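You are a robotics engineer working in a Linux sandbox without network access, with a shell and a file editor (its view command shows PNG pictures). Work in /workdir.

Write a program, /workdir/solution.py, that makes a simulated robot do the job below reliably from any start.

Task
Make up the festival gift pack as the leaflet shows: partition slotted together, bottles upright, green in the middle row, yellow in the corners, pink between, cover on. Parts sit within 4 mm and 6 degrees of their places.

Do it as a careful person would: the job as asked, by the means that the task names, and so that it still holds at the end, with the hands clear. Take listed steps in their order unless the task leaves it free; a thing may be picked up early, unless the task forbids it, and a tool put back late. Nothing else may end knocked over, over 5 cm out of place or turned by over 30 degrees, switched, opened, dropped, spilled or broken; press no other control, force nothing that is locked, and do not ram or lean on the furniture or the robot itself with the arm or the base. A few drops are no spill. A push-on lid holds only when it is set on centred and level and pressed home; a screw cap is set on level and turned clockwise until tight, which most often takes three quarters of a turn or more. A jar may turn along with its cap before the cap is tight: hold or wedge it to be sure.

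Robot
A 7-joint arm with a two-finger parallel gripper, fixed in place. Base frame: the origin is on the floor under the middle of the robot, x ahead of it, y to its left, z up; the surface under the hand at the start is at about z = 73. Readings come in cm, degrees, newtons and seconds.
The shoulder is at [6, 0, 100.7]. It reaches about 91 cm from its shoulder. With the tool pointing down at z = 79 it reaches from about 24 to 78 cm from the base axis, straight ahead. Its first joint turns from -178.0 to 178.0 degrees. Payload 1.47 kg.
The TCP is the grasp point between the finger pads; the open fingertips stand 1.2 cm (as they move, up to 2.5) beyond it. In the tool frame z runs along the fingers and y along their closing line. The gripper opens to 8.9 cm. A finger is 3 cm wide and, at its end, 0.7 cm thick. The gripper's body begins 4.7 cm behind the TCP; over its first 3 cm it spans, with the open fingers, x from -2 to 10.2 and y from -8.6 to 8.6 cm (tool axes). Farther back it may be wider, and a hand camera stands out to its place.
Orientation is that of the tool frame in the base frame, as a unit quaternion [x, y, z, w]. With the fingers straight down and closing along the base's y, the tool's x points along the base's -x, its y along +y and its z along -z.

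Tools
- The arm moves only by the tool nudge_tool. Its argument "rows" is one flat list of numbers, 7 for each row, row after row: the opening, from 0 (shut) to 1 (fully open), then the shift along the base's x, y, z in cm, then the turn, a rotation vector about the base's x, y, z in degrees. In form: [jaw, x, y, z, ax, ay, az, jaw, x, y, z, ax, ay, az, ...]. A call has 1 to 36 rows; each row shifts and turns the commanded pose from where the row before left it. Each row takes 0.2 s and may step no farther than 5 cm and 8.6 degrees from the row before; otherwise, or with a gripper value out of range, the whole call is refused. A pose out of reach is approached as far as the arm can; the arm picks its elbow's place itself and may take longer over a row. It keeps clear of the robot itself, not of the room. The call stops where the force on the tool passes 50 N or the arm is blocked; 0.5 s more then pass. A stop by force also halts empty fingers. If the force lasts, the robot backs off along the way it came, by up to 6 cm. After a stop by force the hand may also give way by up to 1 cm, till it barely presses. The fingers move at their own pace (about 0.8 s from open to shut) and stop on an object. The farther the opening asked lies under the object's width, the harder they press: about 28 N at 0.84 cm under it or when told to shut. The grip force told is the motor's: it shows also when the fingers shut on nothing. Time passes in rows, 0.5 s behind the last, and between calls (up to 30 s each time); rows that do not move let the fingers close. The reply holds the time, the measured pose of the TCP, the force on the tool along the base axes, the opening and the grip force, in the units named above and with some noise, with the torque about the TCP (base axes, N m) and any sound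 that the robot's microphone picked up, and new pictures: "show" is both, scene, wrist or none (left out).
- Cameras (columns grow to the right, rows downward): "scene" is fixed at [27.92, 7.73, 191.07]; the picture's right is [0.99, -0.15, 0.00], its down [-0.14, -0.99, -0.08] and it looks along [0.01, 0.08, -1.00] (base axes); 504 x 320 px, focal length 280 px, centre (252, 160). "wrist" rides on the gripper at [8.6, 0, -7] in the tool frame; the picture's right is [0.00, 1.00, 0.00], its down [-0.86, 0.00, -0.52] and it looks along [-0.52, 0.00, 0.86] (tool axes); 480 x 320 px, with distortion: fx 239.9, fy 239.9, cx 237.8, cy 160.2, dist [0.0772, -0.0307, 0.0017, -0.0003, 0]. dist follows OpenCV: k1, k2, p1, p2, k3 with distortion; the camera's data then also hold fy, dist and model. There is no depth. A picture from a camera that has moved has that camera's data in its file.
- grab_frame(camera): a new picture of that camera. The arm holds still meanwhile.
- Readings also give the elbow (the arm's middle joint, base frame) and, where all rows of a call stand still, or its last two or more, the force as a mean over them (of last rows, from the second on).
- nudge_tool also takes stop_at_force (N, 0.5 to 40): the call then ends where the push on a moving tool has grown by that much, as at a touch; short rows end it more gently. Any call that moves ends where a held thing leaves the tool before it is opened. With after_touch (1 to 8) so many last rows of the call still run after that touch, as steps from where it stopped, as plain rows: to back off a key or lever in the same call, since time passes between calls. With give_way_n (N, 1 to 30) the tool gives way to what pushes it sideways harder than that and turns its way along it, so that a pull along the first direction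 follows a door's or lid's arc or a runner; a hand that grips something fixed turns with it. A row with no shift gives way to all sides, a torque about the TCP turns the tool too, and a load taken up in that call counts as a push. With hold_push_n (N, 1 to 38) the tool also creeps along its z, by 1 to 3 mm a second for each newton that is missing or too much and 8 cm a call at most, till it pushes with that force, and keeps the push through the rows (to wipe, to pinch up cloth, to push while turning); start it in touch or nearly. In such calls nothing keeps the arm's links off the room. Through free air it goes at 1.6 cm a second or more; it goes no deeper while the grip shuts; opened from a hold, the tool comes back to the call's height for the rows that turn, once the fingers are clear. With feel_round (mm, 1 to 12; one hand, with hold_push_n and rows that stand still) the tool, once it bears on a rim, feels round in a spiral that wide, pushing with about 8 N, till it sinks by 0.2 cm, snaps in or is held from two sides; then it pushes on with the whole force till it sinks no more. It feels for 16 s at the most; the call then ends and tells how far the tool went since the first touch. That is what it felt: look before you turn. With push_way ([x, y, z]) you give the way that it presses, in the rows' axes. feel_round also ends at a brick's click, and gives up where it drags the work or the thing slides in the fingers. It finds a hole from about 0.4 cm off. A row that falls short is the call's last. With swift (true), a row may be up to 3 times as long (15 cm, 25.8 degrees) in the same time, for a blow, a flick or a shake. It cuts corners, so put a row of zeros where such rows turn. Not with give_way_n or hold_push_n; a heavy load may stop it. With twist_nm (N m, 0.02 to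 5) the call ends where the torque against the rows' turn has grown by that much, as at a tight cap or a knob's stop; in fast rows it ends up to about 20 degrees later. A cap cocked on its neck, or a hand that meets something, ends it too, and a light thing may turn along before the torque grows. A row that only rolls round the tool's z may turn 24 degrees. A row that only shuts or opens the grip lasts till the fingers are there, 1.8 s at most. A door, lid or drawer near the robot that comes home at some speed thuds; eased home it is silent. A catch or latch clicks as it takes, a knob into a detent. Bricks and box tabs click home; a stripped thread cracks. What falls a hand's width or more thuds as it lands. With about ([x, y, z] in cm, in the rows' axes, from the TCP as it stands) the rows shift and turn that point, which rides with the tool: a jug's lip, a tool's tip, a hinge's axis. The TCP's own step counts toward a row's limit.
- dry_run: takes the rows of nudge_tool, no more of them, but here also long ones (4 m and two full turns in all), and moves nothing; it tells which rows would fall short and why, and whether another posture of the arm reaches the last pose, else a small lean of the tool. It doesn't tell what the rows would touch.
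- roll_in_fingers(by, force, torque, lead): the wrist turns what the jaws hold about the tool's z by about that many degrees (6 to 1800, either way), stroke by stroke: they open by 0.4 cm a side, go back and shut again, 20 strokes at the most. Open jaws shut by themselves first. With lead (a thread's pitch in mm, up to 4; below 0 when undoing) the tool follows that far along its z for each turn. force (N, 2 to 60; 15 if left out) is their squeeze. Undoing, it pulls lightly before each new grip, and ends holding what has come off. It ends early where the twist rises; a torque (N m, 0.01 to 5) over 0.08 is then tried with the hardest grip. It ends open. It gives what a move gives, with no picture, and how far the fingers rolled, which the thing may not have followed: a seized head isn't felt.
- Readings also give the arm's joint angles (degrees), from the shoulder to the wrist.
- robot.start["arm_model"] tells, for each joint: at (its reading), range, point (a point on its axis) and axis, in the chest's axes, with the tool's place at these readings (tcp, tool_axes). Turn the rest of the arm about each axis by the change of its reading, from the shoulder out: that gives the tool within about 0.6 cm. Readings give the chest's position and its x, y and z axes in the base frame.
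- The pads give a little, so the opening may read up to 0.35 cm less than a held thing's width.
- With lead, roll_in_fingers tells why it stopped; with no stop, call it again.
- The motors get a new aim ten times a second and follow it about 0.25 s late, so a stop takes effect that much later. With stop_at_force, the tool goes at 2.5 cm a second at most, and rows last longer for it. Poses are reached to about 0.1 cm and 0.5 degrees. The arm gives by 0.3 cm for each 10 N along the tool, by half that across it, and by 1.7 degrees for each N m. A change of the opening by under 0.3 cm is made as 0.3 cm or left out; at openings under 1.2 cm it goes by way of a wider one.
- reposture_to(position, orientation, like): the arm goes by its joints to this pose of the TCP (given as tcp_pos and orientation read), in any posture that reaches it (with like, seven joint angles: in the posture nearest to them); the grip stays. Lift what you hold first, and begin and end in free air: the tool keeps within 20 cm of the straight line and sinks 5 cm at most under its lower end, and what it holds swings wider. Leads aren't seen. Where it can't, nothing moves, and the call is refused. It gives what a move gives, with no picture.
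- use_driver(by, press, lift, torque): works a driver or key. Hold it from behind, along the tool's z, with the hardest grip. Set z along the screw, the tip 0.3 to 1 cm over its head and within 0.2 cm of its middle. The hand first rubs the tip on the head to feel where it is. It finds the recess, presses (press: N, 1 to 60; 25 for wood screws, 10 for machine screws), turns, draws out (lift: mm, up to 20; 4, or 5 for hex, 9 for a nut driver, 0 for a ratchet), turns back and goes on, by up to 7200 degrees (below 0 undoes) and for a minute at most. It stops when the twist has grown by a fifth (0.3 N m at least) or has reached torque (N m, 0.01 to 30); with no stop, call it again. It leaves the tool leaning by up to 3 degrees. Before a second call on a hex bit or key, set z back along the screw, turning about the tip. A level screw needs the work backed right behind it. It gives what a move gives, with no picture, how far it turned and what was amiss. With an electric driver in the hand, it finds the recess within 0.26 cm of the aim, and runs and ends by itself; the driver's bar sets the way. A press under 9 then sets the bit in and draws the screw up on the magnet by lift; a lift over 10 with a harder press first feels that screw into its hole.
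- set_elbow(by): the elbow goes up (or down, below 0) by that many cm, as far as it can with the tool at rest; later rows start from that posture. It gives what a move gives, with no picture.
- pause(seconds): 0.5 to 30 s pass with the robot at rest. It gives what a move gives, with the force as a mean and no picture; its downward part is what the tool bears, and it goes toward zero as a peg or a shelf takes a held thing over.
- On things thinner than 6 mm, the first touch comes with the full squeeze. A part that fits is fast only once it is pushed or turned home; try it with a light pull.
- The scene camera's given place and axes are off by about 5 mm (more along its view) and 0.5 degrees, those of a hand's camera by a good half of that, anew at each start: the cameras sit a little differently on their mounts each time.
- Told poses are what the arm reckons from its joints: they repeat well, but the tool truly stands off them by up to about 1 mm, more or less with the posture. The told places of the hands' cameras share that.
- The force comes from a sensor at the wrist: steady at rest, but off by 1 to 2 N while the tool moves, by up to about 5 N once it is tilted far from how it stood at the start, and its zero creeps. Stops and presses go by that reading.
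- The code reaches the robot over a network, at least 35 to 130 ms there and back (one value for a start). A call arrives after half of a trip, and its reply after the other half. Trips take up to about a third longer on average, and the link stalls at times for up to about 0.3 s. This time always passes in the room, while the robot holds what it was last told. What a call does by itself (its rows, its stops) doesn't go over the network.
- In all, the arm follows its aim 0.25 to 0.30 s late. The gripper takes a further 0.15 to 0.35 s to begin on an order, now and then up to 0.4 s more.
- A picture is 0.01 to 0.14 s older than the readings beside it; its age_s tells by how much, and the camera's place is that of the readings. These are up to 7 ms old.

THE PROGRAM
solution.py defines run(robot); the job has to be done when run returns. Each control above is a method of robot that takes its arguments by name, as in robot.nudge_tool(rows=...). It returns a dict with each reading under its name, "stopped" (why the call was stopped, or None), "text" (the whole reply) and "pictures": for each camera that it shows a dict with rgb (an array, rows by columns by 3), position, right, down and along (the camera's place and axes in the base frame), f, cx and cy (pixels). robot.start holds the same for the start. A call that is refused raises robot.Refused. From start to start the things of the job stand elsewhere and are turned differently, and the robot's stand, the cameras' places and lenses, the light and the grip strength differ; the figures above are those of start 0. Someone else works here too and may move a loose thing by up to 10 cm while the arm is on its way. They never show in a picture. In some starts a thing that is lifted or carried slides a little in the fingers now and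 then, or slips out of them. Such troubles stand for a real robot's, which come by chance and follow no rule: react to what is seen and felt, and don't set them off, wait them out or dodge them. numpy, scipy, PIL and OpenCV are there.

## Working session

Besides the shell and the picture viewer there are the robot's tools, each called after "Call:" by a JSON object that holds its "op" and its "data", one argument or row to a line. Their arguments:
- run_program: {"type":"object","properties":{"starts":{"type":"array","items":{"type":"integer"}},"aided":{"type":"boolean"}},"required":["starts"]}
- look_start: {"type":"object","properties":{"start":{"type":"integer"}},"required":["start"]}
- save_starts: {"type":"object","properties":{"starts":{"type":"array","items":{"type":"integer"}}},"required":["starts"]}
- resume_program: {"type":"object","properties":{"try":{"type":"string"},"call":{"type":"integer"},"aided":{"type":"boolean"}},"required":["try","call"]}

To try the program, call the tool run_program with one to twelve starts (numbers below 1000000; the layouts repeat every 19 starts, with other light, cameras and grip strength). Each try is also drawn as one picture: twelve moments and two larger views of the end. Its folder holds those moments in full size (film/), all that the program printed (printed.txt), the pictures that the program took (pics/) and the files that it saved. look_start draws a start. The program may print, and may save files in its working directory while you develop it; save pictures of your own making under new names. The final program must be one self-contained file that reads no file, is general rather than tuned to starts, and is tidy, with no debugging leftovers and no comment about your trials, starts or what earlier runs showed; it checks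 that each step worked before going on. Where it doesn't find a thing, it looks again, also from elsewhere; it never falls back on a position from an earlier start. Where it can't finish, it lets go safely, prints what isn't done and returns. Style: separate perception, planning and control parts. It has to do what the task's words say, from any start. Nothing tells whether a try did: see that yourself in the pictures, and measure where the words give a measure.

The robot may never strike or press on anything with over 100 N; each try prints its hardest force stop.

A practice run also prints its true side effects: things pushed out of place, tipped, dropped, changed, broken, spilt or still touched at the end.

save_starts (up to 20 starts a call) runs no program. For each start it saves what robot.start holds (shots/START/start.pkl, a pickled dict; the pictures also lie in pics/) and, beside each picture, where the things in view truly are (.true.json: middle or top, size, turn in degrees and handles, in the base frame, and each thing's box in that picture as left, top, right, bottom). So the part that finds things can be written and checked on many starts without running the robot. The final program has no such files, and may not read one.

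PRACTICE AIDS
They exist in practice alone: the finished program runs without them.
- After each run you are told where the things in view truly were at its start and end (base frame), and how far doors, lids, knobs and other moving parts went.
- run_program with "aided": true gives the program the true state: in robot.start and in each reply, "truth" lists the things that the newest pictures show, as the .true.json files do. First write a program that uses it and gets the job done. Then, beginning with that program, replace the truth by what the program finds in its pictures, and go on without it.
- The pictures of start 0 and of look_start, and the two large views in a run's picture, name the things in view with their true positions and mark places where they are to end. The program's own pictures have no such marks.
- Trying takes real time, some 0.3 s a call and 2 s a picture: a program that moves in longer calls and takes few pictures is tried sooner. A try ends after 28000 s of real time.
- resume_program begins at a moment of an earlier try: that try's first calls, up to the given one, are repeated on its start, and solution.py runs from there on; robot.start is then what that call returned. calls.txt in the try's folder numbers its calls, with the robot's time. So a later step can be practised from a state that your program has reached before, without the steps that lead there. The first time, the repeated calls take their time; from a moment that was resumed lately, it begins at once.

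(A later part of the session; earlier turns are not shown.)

```bash
cd /workdir; ls runs; grep -hE '^(move|post)|reach' runs/*_start3/printed.txt | cut -c1-220
```

```text
002_start1
003_start0
004_start0
005_start0
006_start1
006_start11
006_start14
006_start16
006_start2
006_start3
006_start8
006_start9
move  [ 13.13  36.22 112.  ] err [-0.01  0.02  0.08] rot 0.11 F [0.2, -0.3, -0.3] T [0.03, 0.04, 0.01] gap 8.89 0.3 t 0.8 q [79.1, -20.2, -0.2, 111.9, -0.1, 88.2, -101.1] None
post [ 57.78   0.   116.67] err [-0.03 -0.05  0.04] rot 0.18 F [0.1, 0.4, -0.2] T [-0.02, 0.02, -0.01] gap 8.89 0.0 t 3.7 q [-10.8, -13.8, 9.2, 109.6, 3.5, 54.9, -2.5] None
move survey [ 57.78   0.   116.67] err [ 0.04 -0.02 -0.08] rot 0.08 F [0.3, 0.5, -0.3] T [-0.03, 0.04, -0.01] gap 8.89 0.1 t 4.9 q [-10.7, -13.7, 9.3, 109.7, 3.4, 54.7, -2.5] None
post [ 45.67  33.28 116.67] err [-0.09 -0.01 -0.02] rot 0.2 F [-0.3, 0.0, -0.3] T [0.04, -0.06, -0.04] gap 8.89 0.1 t 7.2 q [51.7, -13.8, -10.1, 109.6, -3.9, 55.0, 2.6] None
move survey [ 45.67  33.28 116.67] err [ 0.11 -0.02  0.  ] rot 0.16 F [-0.1, 0.2, -0.4] T [0.02, -0.03, -0.04] gap 8.89 0.1 t 8.4 q [51.7, -13.6, -10.1, 109.3, -3.7, 55.0, 2.4] None
post [ 14.99  50.99 116.67] err [ 0.2  -0.02  0.01] rot 0.34 F [0.3, -0.1, -0.1] T [0.02, 0.01, -0.05] gap 8.89 0.1 t 10.4 q [67.5, -13.7, 10.5, 109.3, 4.3, 55.2, -3.1] None
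move survey [ 14.99  50.99 116.67] err [-0.2   0.06  0.01] rot 0.3 F [0.3, -0.1, 0.0] T [0.01, 0.01, -0.04] gap 8.89 0.0 t 12.4 q [67.5, -13.7, 11.1, 109.4, 3.5, 55.1, -2.3] None
move cover [14.44 77.05 96.49] err [-0.02 -0.05  0.03] rot 0.46 F [0.2, 0.0, 0.0] T [0.0, 0.01, -0.05] gap 8.89 0.0 t 15.1 q [75.4, 43.8, 13.3, 66.3, -12.9, 41.5, 6.3] None
move strips [ 9.2  68.   91.49] err [ 0.   -0.06 -0.07] rot 0.26 F [0.0, 0.4, 0.0] T [-0.09, -0.02, -0.03] gap 8.89 0.1 t 17.5 q [48.5, 42.0, 43.7, 86.3, -3.5, 45.4, -58.9] None
move  [  9.2   67.94 101.42] err [0.   0.06 0.06] rot 0.2 F [0.1, -0.1, -0.2] T [-0.01, 0.0, -0.05] gap 8.89 0.0 t 18.9 q [49.1, 37.3, 45.6, 76.2, -2.2, 58.6, -56.1] None
post [36.56 58.5  99.41] err [ 0.04 -0.07 -0.02] rot 0.23 F [0.2, 0.2, 0.4] T [-0.03, 0.03, 0.0] gap 8.89 0.0 t 20.9 q [62.0, 42.4, 0.8, 51.7, -0.6, 85.9, 0.3] None
move box [36.56 58.5  99.41] err [-0.08  0.06 -0.  ] rot 0.32 F [0.2, 0.0, 0.3] T [0.01, 0.03, 0.0] gap 8.89 0.1 t 22.1 q [62.1, 42.7, 0.9, 51.2, -0.7, 86.1, 0.2] None
post [ 48.    25.26 105.68] err [0.03 0.   0.03] rot 0.34 F [0.2, 0.6, 0.0] T [-0.04, 0.03, -0.04] gap 8.89 0.1 t 24.5 q [7.4, -19.6, 21.7, 131.7, 12.6, 37.7, -9.3] None
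move bottles [ 48.    25.26 105.68] err [-0.05  0.   -0.02] rot 0.32 F [0.5, 0.3, 0.3] T [-0.02, 0.09, -0.02] gap 8.89 0.1 t 25.7 q [7.5, -19.5, 21.5, 131.4, 12.7, 38.4, -9.2] None
move cap [46.3 30.8 94. ] err [ 0.01 -0.02  0.01] rot 0.4 F [0.3, 0.0, -0.1] T [0.01, 0.05, 0.0] gap 4.61 0.1 t 27.8 q [8.6, 10.0, 30.6, 110.8, -6.1, 61.0, 10.9] None
move cap [56.5 18.4 94. ] err [ 0.07 -0.05  0.06] rot 0.3 F [0.5, -0.2, 0.1] T [0.02, 0.08, 0.0] gap 4.61 0.0 t 29.8 q [-1.0, 15.3, 23.2, 103.5, -6.5, 62.5, -6.7] None
```

```bash
cd /workdir && ls -la && cat xlib.py && cat e4.py
```

```text
total 88
drwxr-xr-x  7 agent agent 4096 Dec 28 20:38 .
drwxr-xr-x 22 root  root  4096 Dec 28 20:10 ..
-rw-r--r--  1 agent agent  358 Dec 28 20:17 crop.py
-rw-r--r--  1 agent agent 1016 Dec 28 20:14 e1.py
-rw-r--r--  1 agent agent 1206 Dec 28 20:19 e2.py
-rw-r--r--  1 agent agent 1018 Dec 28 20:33 e3.py
-rw-r--r--  1 agent agent 1458 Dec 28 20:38 e4.py
-rw-r--r--  1 agent agent 4583 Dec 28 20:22 g1.py
-rw-r--r--  1 agent agent 1865 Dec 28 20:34 g2.py
-rw-r--r--  1 agent agent 2907 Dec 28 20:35 g3.py
-rw-r--r--  1 agent agent  553 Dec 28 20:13 mont.py
drwxr-xr-x  2 agent agent 4096 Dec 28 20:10 pics
drwxr-xr-x 14 agent agent 4096 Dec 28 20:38 runs
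drwxr-xr-x 21 agent agent 4096 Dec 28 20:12 shots
-rw-r--r--  1 agent agent 5242 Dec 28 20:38 solution.py
drwxr-xr-x  3 agent agent 4096 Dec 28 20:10 start0
drwxr-xr-x  2 agent agent 4096 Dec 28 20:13 v
-rw-r--r--  1 agent agent  288 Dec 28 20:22 x0.npy
-rw-r--r--  1 agent agent  264 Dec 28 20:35 x1.npy
-rw-r--r--  1 agent agent 3784 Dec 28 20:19 xlib.py
import numpy as np, pickle, math
from scipy.spatial.transform import Rotation as Rot
from scipy.optimize import least_squares
def down(yaw):
    """tool pointing down; yaw = direction the wrist camera looks toward (deg)"""
    return Rot.from_euler('z',yaw,degrees=True)*Rot.from_quat([0,1,0,0])
CAM=np.array([8.6,0,-7.0]); CAMR=np.array([[0,1,0],[-0.8562,0,-0.5166],[-0.5166,0,0.8562]]).T
class Kin:
    def __init__(s,start):
        m=start['arm_model']; s.q0=np.array(m['at']); o=np.array(start['chest position'])
        s.pt=np.array(m['point'])+o; s.ax=np.array(m['axis']); s.ax/=np.linalg.norm(s.ax,axis=1)[:,None]
        s.p0=np.array(m['tcp'])+o; s.R0=Rot.from_matrix(np.array(m['tool_axes']).T); s.rng=np.array(m['range'])
    def fk(s,q):
        p=s.p0; R=s.R0
        for i in range(6,-1,-1):
            r=Rot.from_rotvec(s.ax[i]*(q[i]-s.q0[i]),degrees=True); p=s.pt[i]+r.apply(p-s.pt[i]); R=r*R
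        return p,R
    def ik(s,p,R):
        az=np.degrees(np.arctan2(p[1],p[0]-6)); x=R.apply([-1,0,0]); h=np.degrees(np.arctan2(x[1],x[0]))
        q7=(az-h)%360-180
        def f(q):
            a,B=s.fk(q); return np.r_[a-p,(B*R.inv()).as_rotvec()*20,q[2]*0.05]
        r=least_squares(f,[az,10,0,100,0,70,q7]); return r.x,np.linalg.norm(r.fun[:6])
class A:
    def __init__(s,robot):
        s.r=robot; s.last=robot.start; s.sync(); s.jaw=min(1,s.last['finger_gap']/8.88); s.shots=[]
        if 'arm_model' in robot.start: s.kin=Kin(robot.start)
    def sync(s):
        s.p=np.array(s.last['tcp_pos'],float); s.R=Rot.from_quat(s.last['orientation'])
    def log(s,w,p,R):
        e=np.array(s.last['tcp_pos'])-p
        print(w,np.round(p,2),'err',np.round(e,2),'rot',round(np.degrees((Rot.from_quat(s.last['orientation'])*R.inv()).magnitude()),2),'F',s.last['wrist_force'],'T',s.last['torque'],'gap',s.last['finger_gap'],s.last['gripper_force'],'t',s.last['time_s'],'q',s.last['joint angles'],s.last['stopped'])
        extra=[l for l in s.last['text'].split('\n') if l.split(':')[0] not in('time_s','tcp_pos','orientation','wrist_force','torque','finger_gap','gripper_force','joint angles','elbow','chest position','chest axes')]
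        if extra: print('   ',extra)
        if s.last['stopped'] or np.linalg.norm(e)>1: s.sync()
    def post(s,p,R):
        q,e=s.kin.ik(np.array(p,float),R); print('ik',q.round(1),e)
        s.last=s.r.reposture_to(position=[float(v) for v in p],orientation=[float(v) for v in R.as_quat()],like=[float(v) for v in q])
        s.p=np.array(p,float); s.R=R; s.log('post',s.p,R)
    def move(s,p=None,R=None,jaw=None,step=4.5,rest=0,name=None,**kw):
        R=s.R if R is None else R
        p=s.p if p is None else np.array(p,float)
        if jaw is not None: s.jaw=jaw
        d=p-s.p; rv=(R*s.R.inv()).as_rotvec(degrees=True)
        n=max(1,math.ceil(np.linalg.norm(d)/step),math.ceil(np.linalg.norm(rv)/8.4))
        rows=[[s.jaw,*(d/n),*(rv/n)]]*n+[[s.jaw,0,0,0,0,0,0]]*rest
        while rows:
            k=dict(kw)
            if name is not None and len(rows)<=36: k.setdefault('show','wrist')
            s.last=s.r.nudge_tool(rows=[float(x) for r in rows[:36] for x in r],**k); rows=rows[36:]
            if s.last['stopped']: break
        s.p=p; s.R=R; s.log('move '+(name or ''),p,R)
        if name is not None:
            s.shots.append((name,s.last)); pickle.dump(s.shots,open('shots.pkl','wb'))
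        return s.last
    def look(s,target,dist,yaw,elev,name='',post=False):
        """camera looks at target from dist, heading yaw, elev deg below level"""
        R=Rot.from_euler('z',yaw,degrees=True)*Rot.from_euler('y',elev-58.9,degrees=True)*down(0)
        al=R.apply(CAMR[:,2]); c=np.array(target)-dist*al
        p=c-R.apply(CAM)
        if post: s.post(p,R)
        return s.move(p,R,rest=2,name=name)
def run(robot):
    a=A(robot)
    T={}
    for t in robot.start['truth']: T.setdefault(t['name'],[]).append(t)
    a.move([a.p[0],a.p[1],112])
    def view(xy,z,d,yaw,el,name,post=False):
        R=Rot.from_euler('z',yaw,degrees=True)*Rot.from_euler('y',el-58.9,degrees=True)*down(0)
        p=np.array([xy[0],xy[1],z])-d*R.apply(CAMR[:,2])-R.apply(CAM)
        az=np.degrees(np.arctan2(p[1],p[0]-6))
        if post:
            a.last=robot.reposture_to(position=p.tolist(),orientation=R.as_quat().tolist(),like=[az,0,0,100,0,70,(az-yaw)%360-180]); a.log('post',p,R)
        a.sync(); a.move(p,R,rest=2,name=name)
    for az in (0,40,80):
        view([6+54*np.cos(np.radians(az)),54*np.sin(np.radians(az))],73,54,az+180,88,'survey',True)
    c=T['gift pack cover'][0]['centre']; az=np.degrees(np.arctan2(c[1],c[0]-6))
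    view(c,82.8,24,az+180,88,'cover')
    s=T['long partition strip'][0]; yaw=s['yaw']+180*round((az+180-s['yaw'])/180)
    view(s['centre'],79.8,22,yaw,88,'strips')
    a.sync(); a.move(a.p+[0,0,10])
    b=T['gift pack base'][0]['centre']; az=np.degrees(np.arctan2(b[1],b[0]-6))
    view(b,79,32,az+180,59,'box',True)
    b=np.mean([t['centre'] for n in T if 'bottle' in n for t in T[n]],0); az=np.degrees(np.arctan2(b[1],b[0]-6))
    view(b,86,30,az+180,88,'bottles',True)
    for n in ('khus sherbet bottle','rose sherbet bottle'):
        b=T[n][1]['centre']; a.sync(); a.move([b[0],b[1],94],down(az+180),jaw=.52,rest=3,name='cap')
```

```bash
cd /workdir && cat g1.py && cat g2.py && cat g3.py && cat mont.py crop.py && cat shots/0/pics/000_scene.true.json | head -c 4000
```

```text
import pickle,numpy as np,cv2
from scipy.spatial.transform import Rotation as Rot
from scipy.optimize import least_squares
from scipy.ndimage import map_coordinates, gaussian_filter1d
np.set_printoptions(suppress=True,linewidth=200,precision=3)
C0=np.array([8.62,0,-7.0]); s_,c_=0.5172,0.8559
R0=np.array([[0,1,0],[-c_,0,-s_],[-s_,0,c_]]).T
class V:
    def __init__(s,r):
        p=r['pictures']['wrist']; s.rgb=p['rgb'].astype(np.float32); s.p=np.array(r['tcp_pos'])
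        s.R=Rot.from_matrix(np.array([p['right'],p['down'],p['along']]).T@R0.T).as_matrix(); s.pic=p
    def cam(s,m): return s.p+s.R@(C0+m[:3]), s.R@R0@Rot.from_rotvec(m[3:6],degrees=True).as_matrix()
    def proj(s,P,m):
        c,R=s.cam(m); q=(P-c)@R; x=q[...,0]/q[...,2]; y=q[...,1]/q[...,2]; k1,k2,p1,p2,k3=s.pic['dist']; r2=x*x+y*y; g=1+k1*r2+k2*r2*r2
        f=s.pic['f']*(1+(m[6] if len(m)>6 else 0))
        return np.stack([f*(x*g+2*p1*x*y+p2*(r2+2*x*x))+s.pic['cx']-0.5, f*(y*g+p1*(r2+2*y*y)+2*p2*x*y)+s.pic['cy']-0.5],-1)
    def ray(s,uv,m):
        K=np.array([[s.pic['f'],0,s.pic['cx']-0.5],[0,s.pic['f'],s.pic['cy']-0.5],[0,0,1]])
        n=cv2.undistortPoints(np.array(uv,float).reshape(-1,1,2),K,s.pic['dist'])[:,0]
        c,R=s.cam(m); return c,np.c_[n,np.ones(len(n))]@R.T
def rz(a): a=np.radians(a); return np.array([[np.cos(a),-np.sin(a),0],[np.sin(a),np.cos(a),0],[0,0,1]])
def find(v,F,P,N,m,w):
    u=v.proj(P,m); T=np.cross(N,[0,0,1.]); t=v.proj(P+.1*T,m)-u; n=np.c_[-t[:,1],t[:,0]]; n/=np.linalg.norm(n,axis=1)[:,None]
    n*=np.sign(((v.proj(P+.1*N,m)-u)*n).sum(1))[:,None]
    s=np.arange(-w-2,w+2.01,.25); q=u[:,None]+s[None,:,None]*n[:,None]
    pr=map_coordinates(F,[q[...,1],q[...,0]],order=1,mode='nearest')
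    g=-gaussian_filter1d(pr,2.5,axis=1,order=1)*4; g[:,:8]=g[:,-8:]=-1e3
    k=g.argmax(1); i=np.arange(len(k)); a,b,c=g[i,k-1],g[i,k],g[i,k+1]
    ok=(k>8)&(k<len(s)-9)&(b>4)&(u[:,0]>3)&(u[:,0]<476)&(u[:,1]>3)&(u[:,1]<316)
    d=s[k]+.25*.5*(a-c)/(a-2*b+c-1e-9)
    return u+d[:,None]*n,n,ok
def ortho(v,m,pose,z,hx,hy,sc):
    X,Y=np.meshgrid(np.arange(-hx,hx,1/sc),np.arange(hy,-hy,-1/sc))
    P=np.stack([X,Y,0*X],-1)@rz(pose[2]).T+[pose[0],pose[1],z]
    u=v.proj(P,m).astype(np.float32); return cv2.remap(v.rgb,u[...,0],u[...,1],cv2.INTER_CUBIC)
S=pickle.load(open('/workdir/runs/004_start0/shots.pkl','rb')); VS=[V(r) for n,r in S]
if __name__=='__main__':
    # params: mount6, box x y yaw, a(23.1/2) b ledge z ; cover x y yaw z halfw la lb
    def boxpts(x,side):
        a,b,z=x[9:12]; t=np.linspace(-.9,.9,30)
        N=np.array([[1,0,0],[0,1,0],[-1,0,0],[0,-1,0]][side],float); T=np.cross([0,0,1],N); h,l=(a,b) if side%2==0 else (b,a)
        P=N*h+t[:,None]*l*T+[0,0,z]; return P@rz(x[8]).T+[x[6],x[7],0],np.tile(N@rz(x[8]).T,(30,1))
    def covpts(x):
        z,hw,la,lb=x[15:19]; P=[];N=[]
        for k in range(4):
            D=np.array([[1,0,0],[0,1,0],[-1,0,0],[0,-1,0]][k],float); T=np.cross([0,0,1],D); L=la if k%2==0 else lb
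            for sg in(1,-1):
                for t in np.linspace(3.5,10.9 if k%2==0 else 8.3,10): P.append(D*t+sg*hw*T); N.append(sg*T)
            for t in (-.5,0,.5): P.append(D*L+t*T); N.append(D)
        return (np.array(P)+[0,0,z])@rz(x[14]).T+[x[12],x[13],0],np.array(N)@rz(x[14]).T
    x=np.array([0,0,0,0,0,0,31.3,34.1,71,11.55,8.9,78,16.3,65.4,-38,82.8,1,11.45,8.8,0])
    mm=lambda x:np.r_[x[:6],x[19]]
    for w in (7,5,3,2,2):
        obs=[]
        for k in range(0,13):
            v=VS[k]; F=-(v.rgb[...,1]); c,_=v.cam(x); loc=(c-[x[6],x[7],0])@rz(x[8])
            for side in range(4):
                h=x[9] if side%2==0 else x[10]; d=[loc[0],loc[1],-loc[0],-loc[1]][side]
                if d>h-.5 or (h-d)/(loc[2]-78)>.45: continue
                P,N=boxpts(x,side); u,n,ok=find(v,F,P,N,mm(x),w); obs.append((v,side,u,n,ok))
        for k in (20,21,22,23,24):
            v=VS[k]; F=(v.rgb[...,0]+v.rgb[...,1])/2-v.rgb[...,2]; P,N=covpts(x); u,n,ok=find(v,F,P,N,mm(x),w+1); obs.append((v,-1,u,n,ok))
        def res(x):
            cp=covpts(x)[0]
            return np.hstack([(((v.proj(boxpts(x,s)[0] if s>=0 else cp,mm(x))-u)*n).sum(1))[ok] for v,s,u,n,ok in obs]+[x[19]*1e4])
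        r=least_squares(res,x,loss='cauchy',f_scale=.3 if w<4 else 1); x=r.x
        print(w,len(r.fun),np.median(abs(r.fun)),x)
    J=r.jac; print(np.sqrt(np.diag(np.linalg.inv(J.T@J)))*.3)
    cp=covpts(x)[0]
    for v,s,u,n,ok in obs:
        e=(((v.proj(boxpts(x,s)[0] if s>=0 else cp,mm(x))-u)*n).sum(1))[ok]; print(VS.index(v),s,ok.sum(),np.median(e).round(2),np.std(e).round(2),end=' | ')
    np.save('x0.npy',x)
from g1 import *
S5=pickle.load(open('/workdir/runs/005_start0/shots.pkl','rb')); V5=[V(r) for n,r in S5]
views=VS[:13]+V5[:17]
names='mx my mz rx ry rz bx by byaw a b ztop zled w1 w2 zc df'.split()
def pts(x,v,side,outer):
    a,b,zt,zl,w1,w2,zc=x[9:16]; t=np.linspace(-.9,.9,30)
    N=np.array([[1,0,0],[0,1,0],[-1,0,0],[0,-1,0]][side],float); T=np.cross([0,0,1],N); h,l=(a,b) if side%2==0 else (b,a)
    c=(v.cam(x)[0]-[x[6],x[7],0])@rz(x[8]); d=c@N
    cs=np.array([[h,zt],[h,zl],[h+w1,zt],[h+w2,zc],[h+w2,zl]]); sl=(cs[:,0]-d)/(c[2]-cs[:,1]); e=cs[sl.argmax() if outer else sl.argmin()]
    if side%2==0 and not outer: t=t[abs(abs(t*7.9)-2.65)>1.3]
    P=N*e[0]+t[:,None]*l*T+[0,0,e[1]]; return P@rz(x[8]).T+[x[6],x[7],0],np.tile((N if outer else -N)@rz(x[8]).T,(len(t),1))
x=np.array([0,0,0,0,0,0,31.3,34.1,71,10.55,7.9,79,78,.35,.6,78.5,0])
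mm=lambda x:np.r_[x[:6],x[16]]
for w in (7,5,3,2,2):
    obs=[]
    for v in views:
        F=v.rgb[...,1]-v.rgb[...,2]
        for side in range(4):
            for o in (0,1):
                P,N=pts(x,v,side,o); u,n,ok=find(v,F,P,N,mm(x),w); obs.append((v,side,o,u,n,ok))
    def res(x): return np.hstack([(((v.proj(pts(x,v,s,o)[0],mm(x))-u)*n).sum(1))[ok] for v,s,o,u,n,ok in obs]+[x[16]*(1e4 if w>2 else 1e4)])
    r=least_squares(res,x,loss='cauchy',f_scale=.3 if w<4 else 1); x=r.x
    print(w,len(r.fun),np.median(abs(r.fun)),x)
J=r.jac; sd=np.sqrt(np.diag(np.linalg.pinv(J.T@J)))*.3
print([(n,round(a,3),round(b,3)) for n,a,b in zip(names,x.tolist(),sd.tolist())])
for k,v in enumerate(views):
    ob=[o for o in obs if o[0] is v]
    def r1(p):
        y=x.copy(); y[6:9]+=p; return np.hstack([(((v.proj(pts(y,v,s,o)[0],mm(y))-u)*n).sum(1))[ok] for v,s,o,u,n,ok in ob])
    q=least_squares(r1,np.zeros(3),loss='cauchy',f_scale=.3); print(k,q.x,np.median(abs(q.fun)).round(2),len(q.fun))
np.save('x1.npy',x)
from g1 import *
S5=pickle.load(open('/workdir/runs/005_start0/shots.pkl','rb')); V5=[V(r) for n,r in S5]
x=np.load('x1.npy'); m=np.r_[x[:6],x[16]]
def plane(v,o,ex,ey,xr,yr,sc,gain=1.5):
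    X,Y=np.meshgrid(np.arange(xr[0],xr[1],1/sc),np.arange(yr[1],yr[0],-1/sc))
    P=np.array(o)+X[...,None]*np.array(ex)+Y[...,None]*np.array(ey)
    u=v.proj(P,m).astype(np.float32); im=np.clip(cv2.remap(v.rgb,u[...,0],u[...,1],cv2.INTER_CUBIC)*gain,0,255).astype(np.uint8)[...,::-1].copy()
    for g in range(int(np.ceil(xr[0])),int(xr[1])+1):
        c=int(round((g-xr[0])*sc)); cv2.line(im,(c,0),(c,12),(255,255,0),1); cv2.putText(im,str(g),(c+2,24),0,.45,(255,255,0),1)
        for h in range(int(np.ceil(yr[0])),int(yr[1])+1): cv2.circle(im,(c,int(round((yr[1]-h)*sc))),1,(255,255,0),-1)
    for h in range(int(np.ceil(yr[0])),int(yr[1])+1): cv2.putText(im,str(h),(2,int(round((yr[1]-h)*sc))),0,.45,(255,255,0),1)
    return im
if __name__=='__main__':
    from crop import stack
    R=rz(x[8]); o=np.array([x[6],x[7],0])
    a=plane(V5[15],o-R[:,0]*(10.45-.5),R[:,1],[0,0,1],(-5,5),(72.5,80),70)
    S3=pickle.load(open('/workdir/runs/003_start0/shots.pkl','rb'))
    r=S3[13][1]; p=r['pictures']['wrist']; Rt=np.array([p['right'],p['down'],p['along']]).T@R0.T; r['tcp_pos']=p['position']-Rt@C0-[.08,-.06,-.03]; v=V(r)
    Q=rz(-38); b=plane(v,np.array([4.1,49.65,0])-.15*Q[:,1],Q[:,0],[0,0,1],(-9,9),(73,81),70)
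    c=plane(VS[32],VS[32].p+VS[32].R@[1.5,0,0],VS[32].R[:,1],VS[32].R[:,2],(-7,7),(-5,3.5),60,3.5)
    stack([a,b,c],'v/a.png')
    # cover
    def covpts(x):
        z,hw,la,lb=x[3:7]; P=[];N=[]
        for k in range(4):
            D=np.array([[1,0,0],[0,1,0],[-1,0,0],[0,-1,0]][k],float); T=np.cross([0,0,1],D); L=la if k%2==0 else lb
            for sg in(1,-1):
                for t in np.linspace(3.5,10.9 if k%2==0 else 8.3,10): P.append(D*t+sg*hw*T); N.append(sg*T)
            for t in (-.5,0,.5): P.append(D*L+t*T); N.append(D)
        return (np.array(P)+[0,0,z])@rz(x[2]).T+[x[0],x[1],0],np.array(N)@rz(x[2]).T
    y=np.array([16.3,65.4,-38,82.8,1,11.45,8.8])
    for w in (5,3,2):
        obs=[]
        for k in (20,21,22,23,24):
            v=VS[k]; F=(v.rgb[...,0]+v.rgb[...,1])/2-v.rgb[...,2]; P,N=covpts(y); obs.append((v,)+find(v,F,P,N,m,w))
        r=least_squares(lambda y:np.hstack([((v.proj(covpts(y)[0],m)-u)*n).sum(1)[ok] for v,u,n,ok in obs]),y,loss='cauchy',f_scale=.4); y=r.x; print(y,np.median(abs(r.fun)))
    Q=rz(y[2]); o=np.array([y[0],y[1],0])
    r=S3[13][1]; v=V(r)
    a=plane(v,o,Q[:,0],[0,0,1],(-4,4),(81,88),70)
    b=plane(VS[24],o+[0,0,84],Q[:,0],Q[:,1],(-4,4),(-3.5,3.5),70,1.1)
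    d=plane(VS[27],[49.2,1.7,0],rz(-45)[:,0],[0,0,1],(-4,4),(73,89),40)
    e=plane(VS[29],[49.2,1.7,86.2],[1,0,0],[0,1,0],(-3,3),(-3,3),80)
    f=plane(VS[19],[6.9,53.2,79.8],Q[:,0],Q[:,1],(-12,12),(-6,8),55)
    stack([np.hstack([a,b]),np.hstack([d[:480],e]),f],'v/b.png')
import sys, cv2, numpy as np
def mont(files, out, cols=3, s=1.0):
    ims=[cv2.imread(f) for f in files]
    ims=[cv2.resize(i,None,fx=s,fy=s,interpolation=cv2.INTER_CUBIC) for i in ims]
    h=max(i.shape[0] for i in ims); w=max(i.shape[1] for i in ims)
    rows=(len(ims)+cols-1)//cols
    M=np.zeros((rows*h,cols*w,3),np.uint8)
    for k,i in enumerate(ims):
        M[k//cols*h:k//cols*h+i.shape[0],k%cols*w:k%cols*w+i.shape[1]]=i
    cv2.imwrite(out,M)
if __name__=='__main__':
    mont(sys.argv[4:],sys.argv[1],int(sys.argv[2]),float(sys.argv[3]))
import sys,cv2,numpy as np
def crop(f,x0,y0,x1,y1,s,gain=1.6):
    im=cv2.imread(f)[y0:y1,x0:x1]
    im=np.clip(im*gain,0,255).astype(np.uint8)
    return cv2.resize(im,None,fx=s,fy=s,interpolation=cv2.INTER_CUBIC)
def stack(ims,out):
    w=max(i.shape[1] for i in ims)
    cv2.imwrite(out,np.vstack([np.pad(i,((0,4),(0,w-i.shape[1]),(0,0))) for i in ims]))
{"time_s": 0.0, "things": [{"name": "gift pack base", "centre": [31.3, 34.1, 76.0], "size": [23.1, 17.8, 6.0], "yaw": 71.0, "tilt": 0, "foot_top_z": [73.0, 79.0], "box": [226, 86, 280, 150]}, {"name": "gift pack cover", "centre": [16.3, 65.4, 79.5], "size": [22.9, 17.6, 11.5], "yaw": -38.0, "tilt": 0, "foot_top_z": [73.8, 85.3], "box": [169, 13, 241, 82]}, {"name": "long partition strip", "centre": [8.3, 55.0, 76.8], "size": [20.7, 0.3, 6.0], "yaw": -38.0, "tilt": 0, "foot_top_z": [73.8, 79.8], "box": [168, 62, 214, 91]}, {"name": "long partition strip", "centre": [9.7, 56.8, 76.8], "size": [20.7, 0.3, 6.0],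 "yaw": -38.0, "tilt": 0, "foot_top_z": [73.8, 79.8], "box": [171, 57, 216, 86]}, {"name": "short partition strip", "centre": [4.1, 49.6, 76.8], "size": [15.4, 0.3, 6.0], "yaw": -38.0, "tilt": 0, "foot_top_z": [73.8, 79.8], "box": [165, 79, 200, 102]}, {"name": "short partition strip", "centre": [5.5, 51.4, 76.8], "size": [15.4, 0.3, 6.0], "yaw": -38.0, "tilt": 0, "foot_top_z": [73.8, 79.8], "box": [168, 74, 203, 97]}, {"name": "short partition strip", "centre": [6.9, 53.2, 76.8], "size": [15.4, 0.3, 6.0], "yaw": -38.0, "tilt": 0, "foot_top_z": [73.8, 79.8], "box": [171, 70, 206, 93]}, {"name": "mango sherbet bottle", "centre": [49.2, 1.7, 80.0], "size": [4.5, 4.5, 12.4], "yaw": 72.0, "tilt": 0, "foot_top_z": [73.8, 86.2], "box": [302, 184, 317, 196]}, {"name": "rose sherbet bottle", "centre": [54.8, -4.0, 80.0], "size": [4.5, 4.5, 12.4], "yaw": 63.0, "tilt": 0, "foot_top_z": [73.8, 86.2], "box": [318, 196, 335, 208]}, {"name": "rose sherbet bottle", "centre": [60.3, 1.3, 80.0], "size": [4.5, 4.5, 12.4], "yaw": 45.0, "tilt": 0, "foot_top_z": [73.8, 86.2], "box": [329, 181, 347, 192]}, {"name": "mango sherbet bottle", "centre": [54.6, 7.0, 80.0], "size": [4.5, 4.5, 12.4], "yaw": 54.0, "tilt": 0, "foot_top_z": [73.8, 86.2], "box": [313, 168, 329, 180]}, {"name": "khus sherbet bottle", "centre": [41.6, 7.7, 80.0], "size": [4.5, 4.5, 12.4], "yaw": -62.0, "tilt": 0, "foot_top_z": [73.8, 86.2], "box": [282, 171, 293, 182]}, {"name": "khus sherbet bottle", "centre": [48.9, 14.6, 80.0], "size": [4.5, 4.5, 12.4], "yaw": 51.0, "tilt": 0, "foot_top_z": [73.8, 86.2]}, {"name": "khus sherbet bottle", "centre": [54.5, 18.0, 80.0], "size": [4.5, 4.5, 12.4], "yaw": 45.0, "tilt": 0, "foot_top_z": [73.8, 86.2], "box": [312, 140, 324, 151]}, {"name": "khus sherbet bottle", "centre": [59.9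, 23.4, 80.0], "size": [4.5, 4.5, 12.4], "yaw": 27.0, "tilt": 0, "foot_top_z": [73.8, 86.2], "box": [319, 125, 336, 139]}, {"name": "mango sherbet bottle", "centre": [60.1, 12.3, 80.0], "size": [4.5, 4.5, 12.4], "yaw": 36.0, "tilt": 0, "foot_top_z": [73.8, 86.2], "box": [324, 153, 341, 165]}]}
```

View /workdir/start0/pics/000_scene.png

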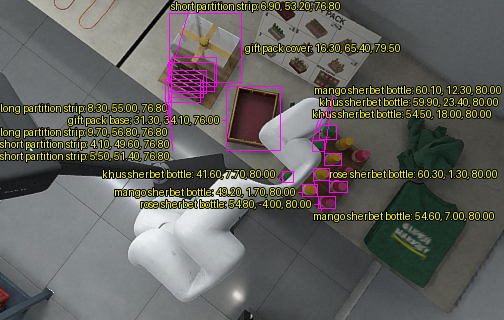

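```bash
cd /workdir && cat > sheet.py <<'E'
import pickle,sys,cv2,numpy as np
def sheet(ims,out,cols=3,s=1.0):
    ims=[cv2.resize(i,None,fx=s,fy=s,interpolation=cv2.INTER_AREA if s<1 else cv2.INTER_CUBIC) for i in ims]
    h=max(i.shape[0] for i in ims); w=max(i.shape[1] for i in ims); rows=(len(ims)+cols-1)//cols
    M=np.zeros((rows*h,cols*w,3),np.uint8)
    for k,i in enumerate(ims): M[k//cols*h:k//cols*h+i.shape[0],k%cols*w:k%cols*w+i.shape[1]]=np.clip(i,0,255)[...,::-1] if i.ndim==3 else np.clip(i,0,255)[...,None]
    cv2.imwrite(out,M)
if __name__=='__main__':
    S=pickle.load(open(sys.argv[1],'rb'))
    sheet([r['pictures']['wrist']['rgb'] for n,r in S],sys.argv[2])
E
python sheet.py runs/006_start1/shots.pkl v/a.png; python sheet.py runs/006_start9/shots.pkl v/b.png; python sheet.py runs/006_start14/shots.pkl v/c.png
```

```text
(no output)
```

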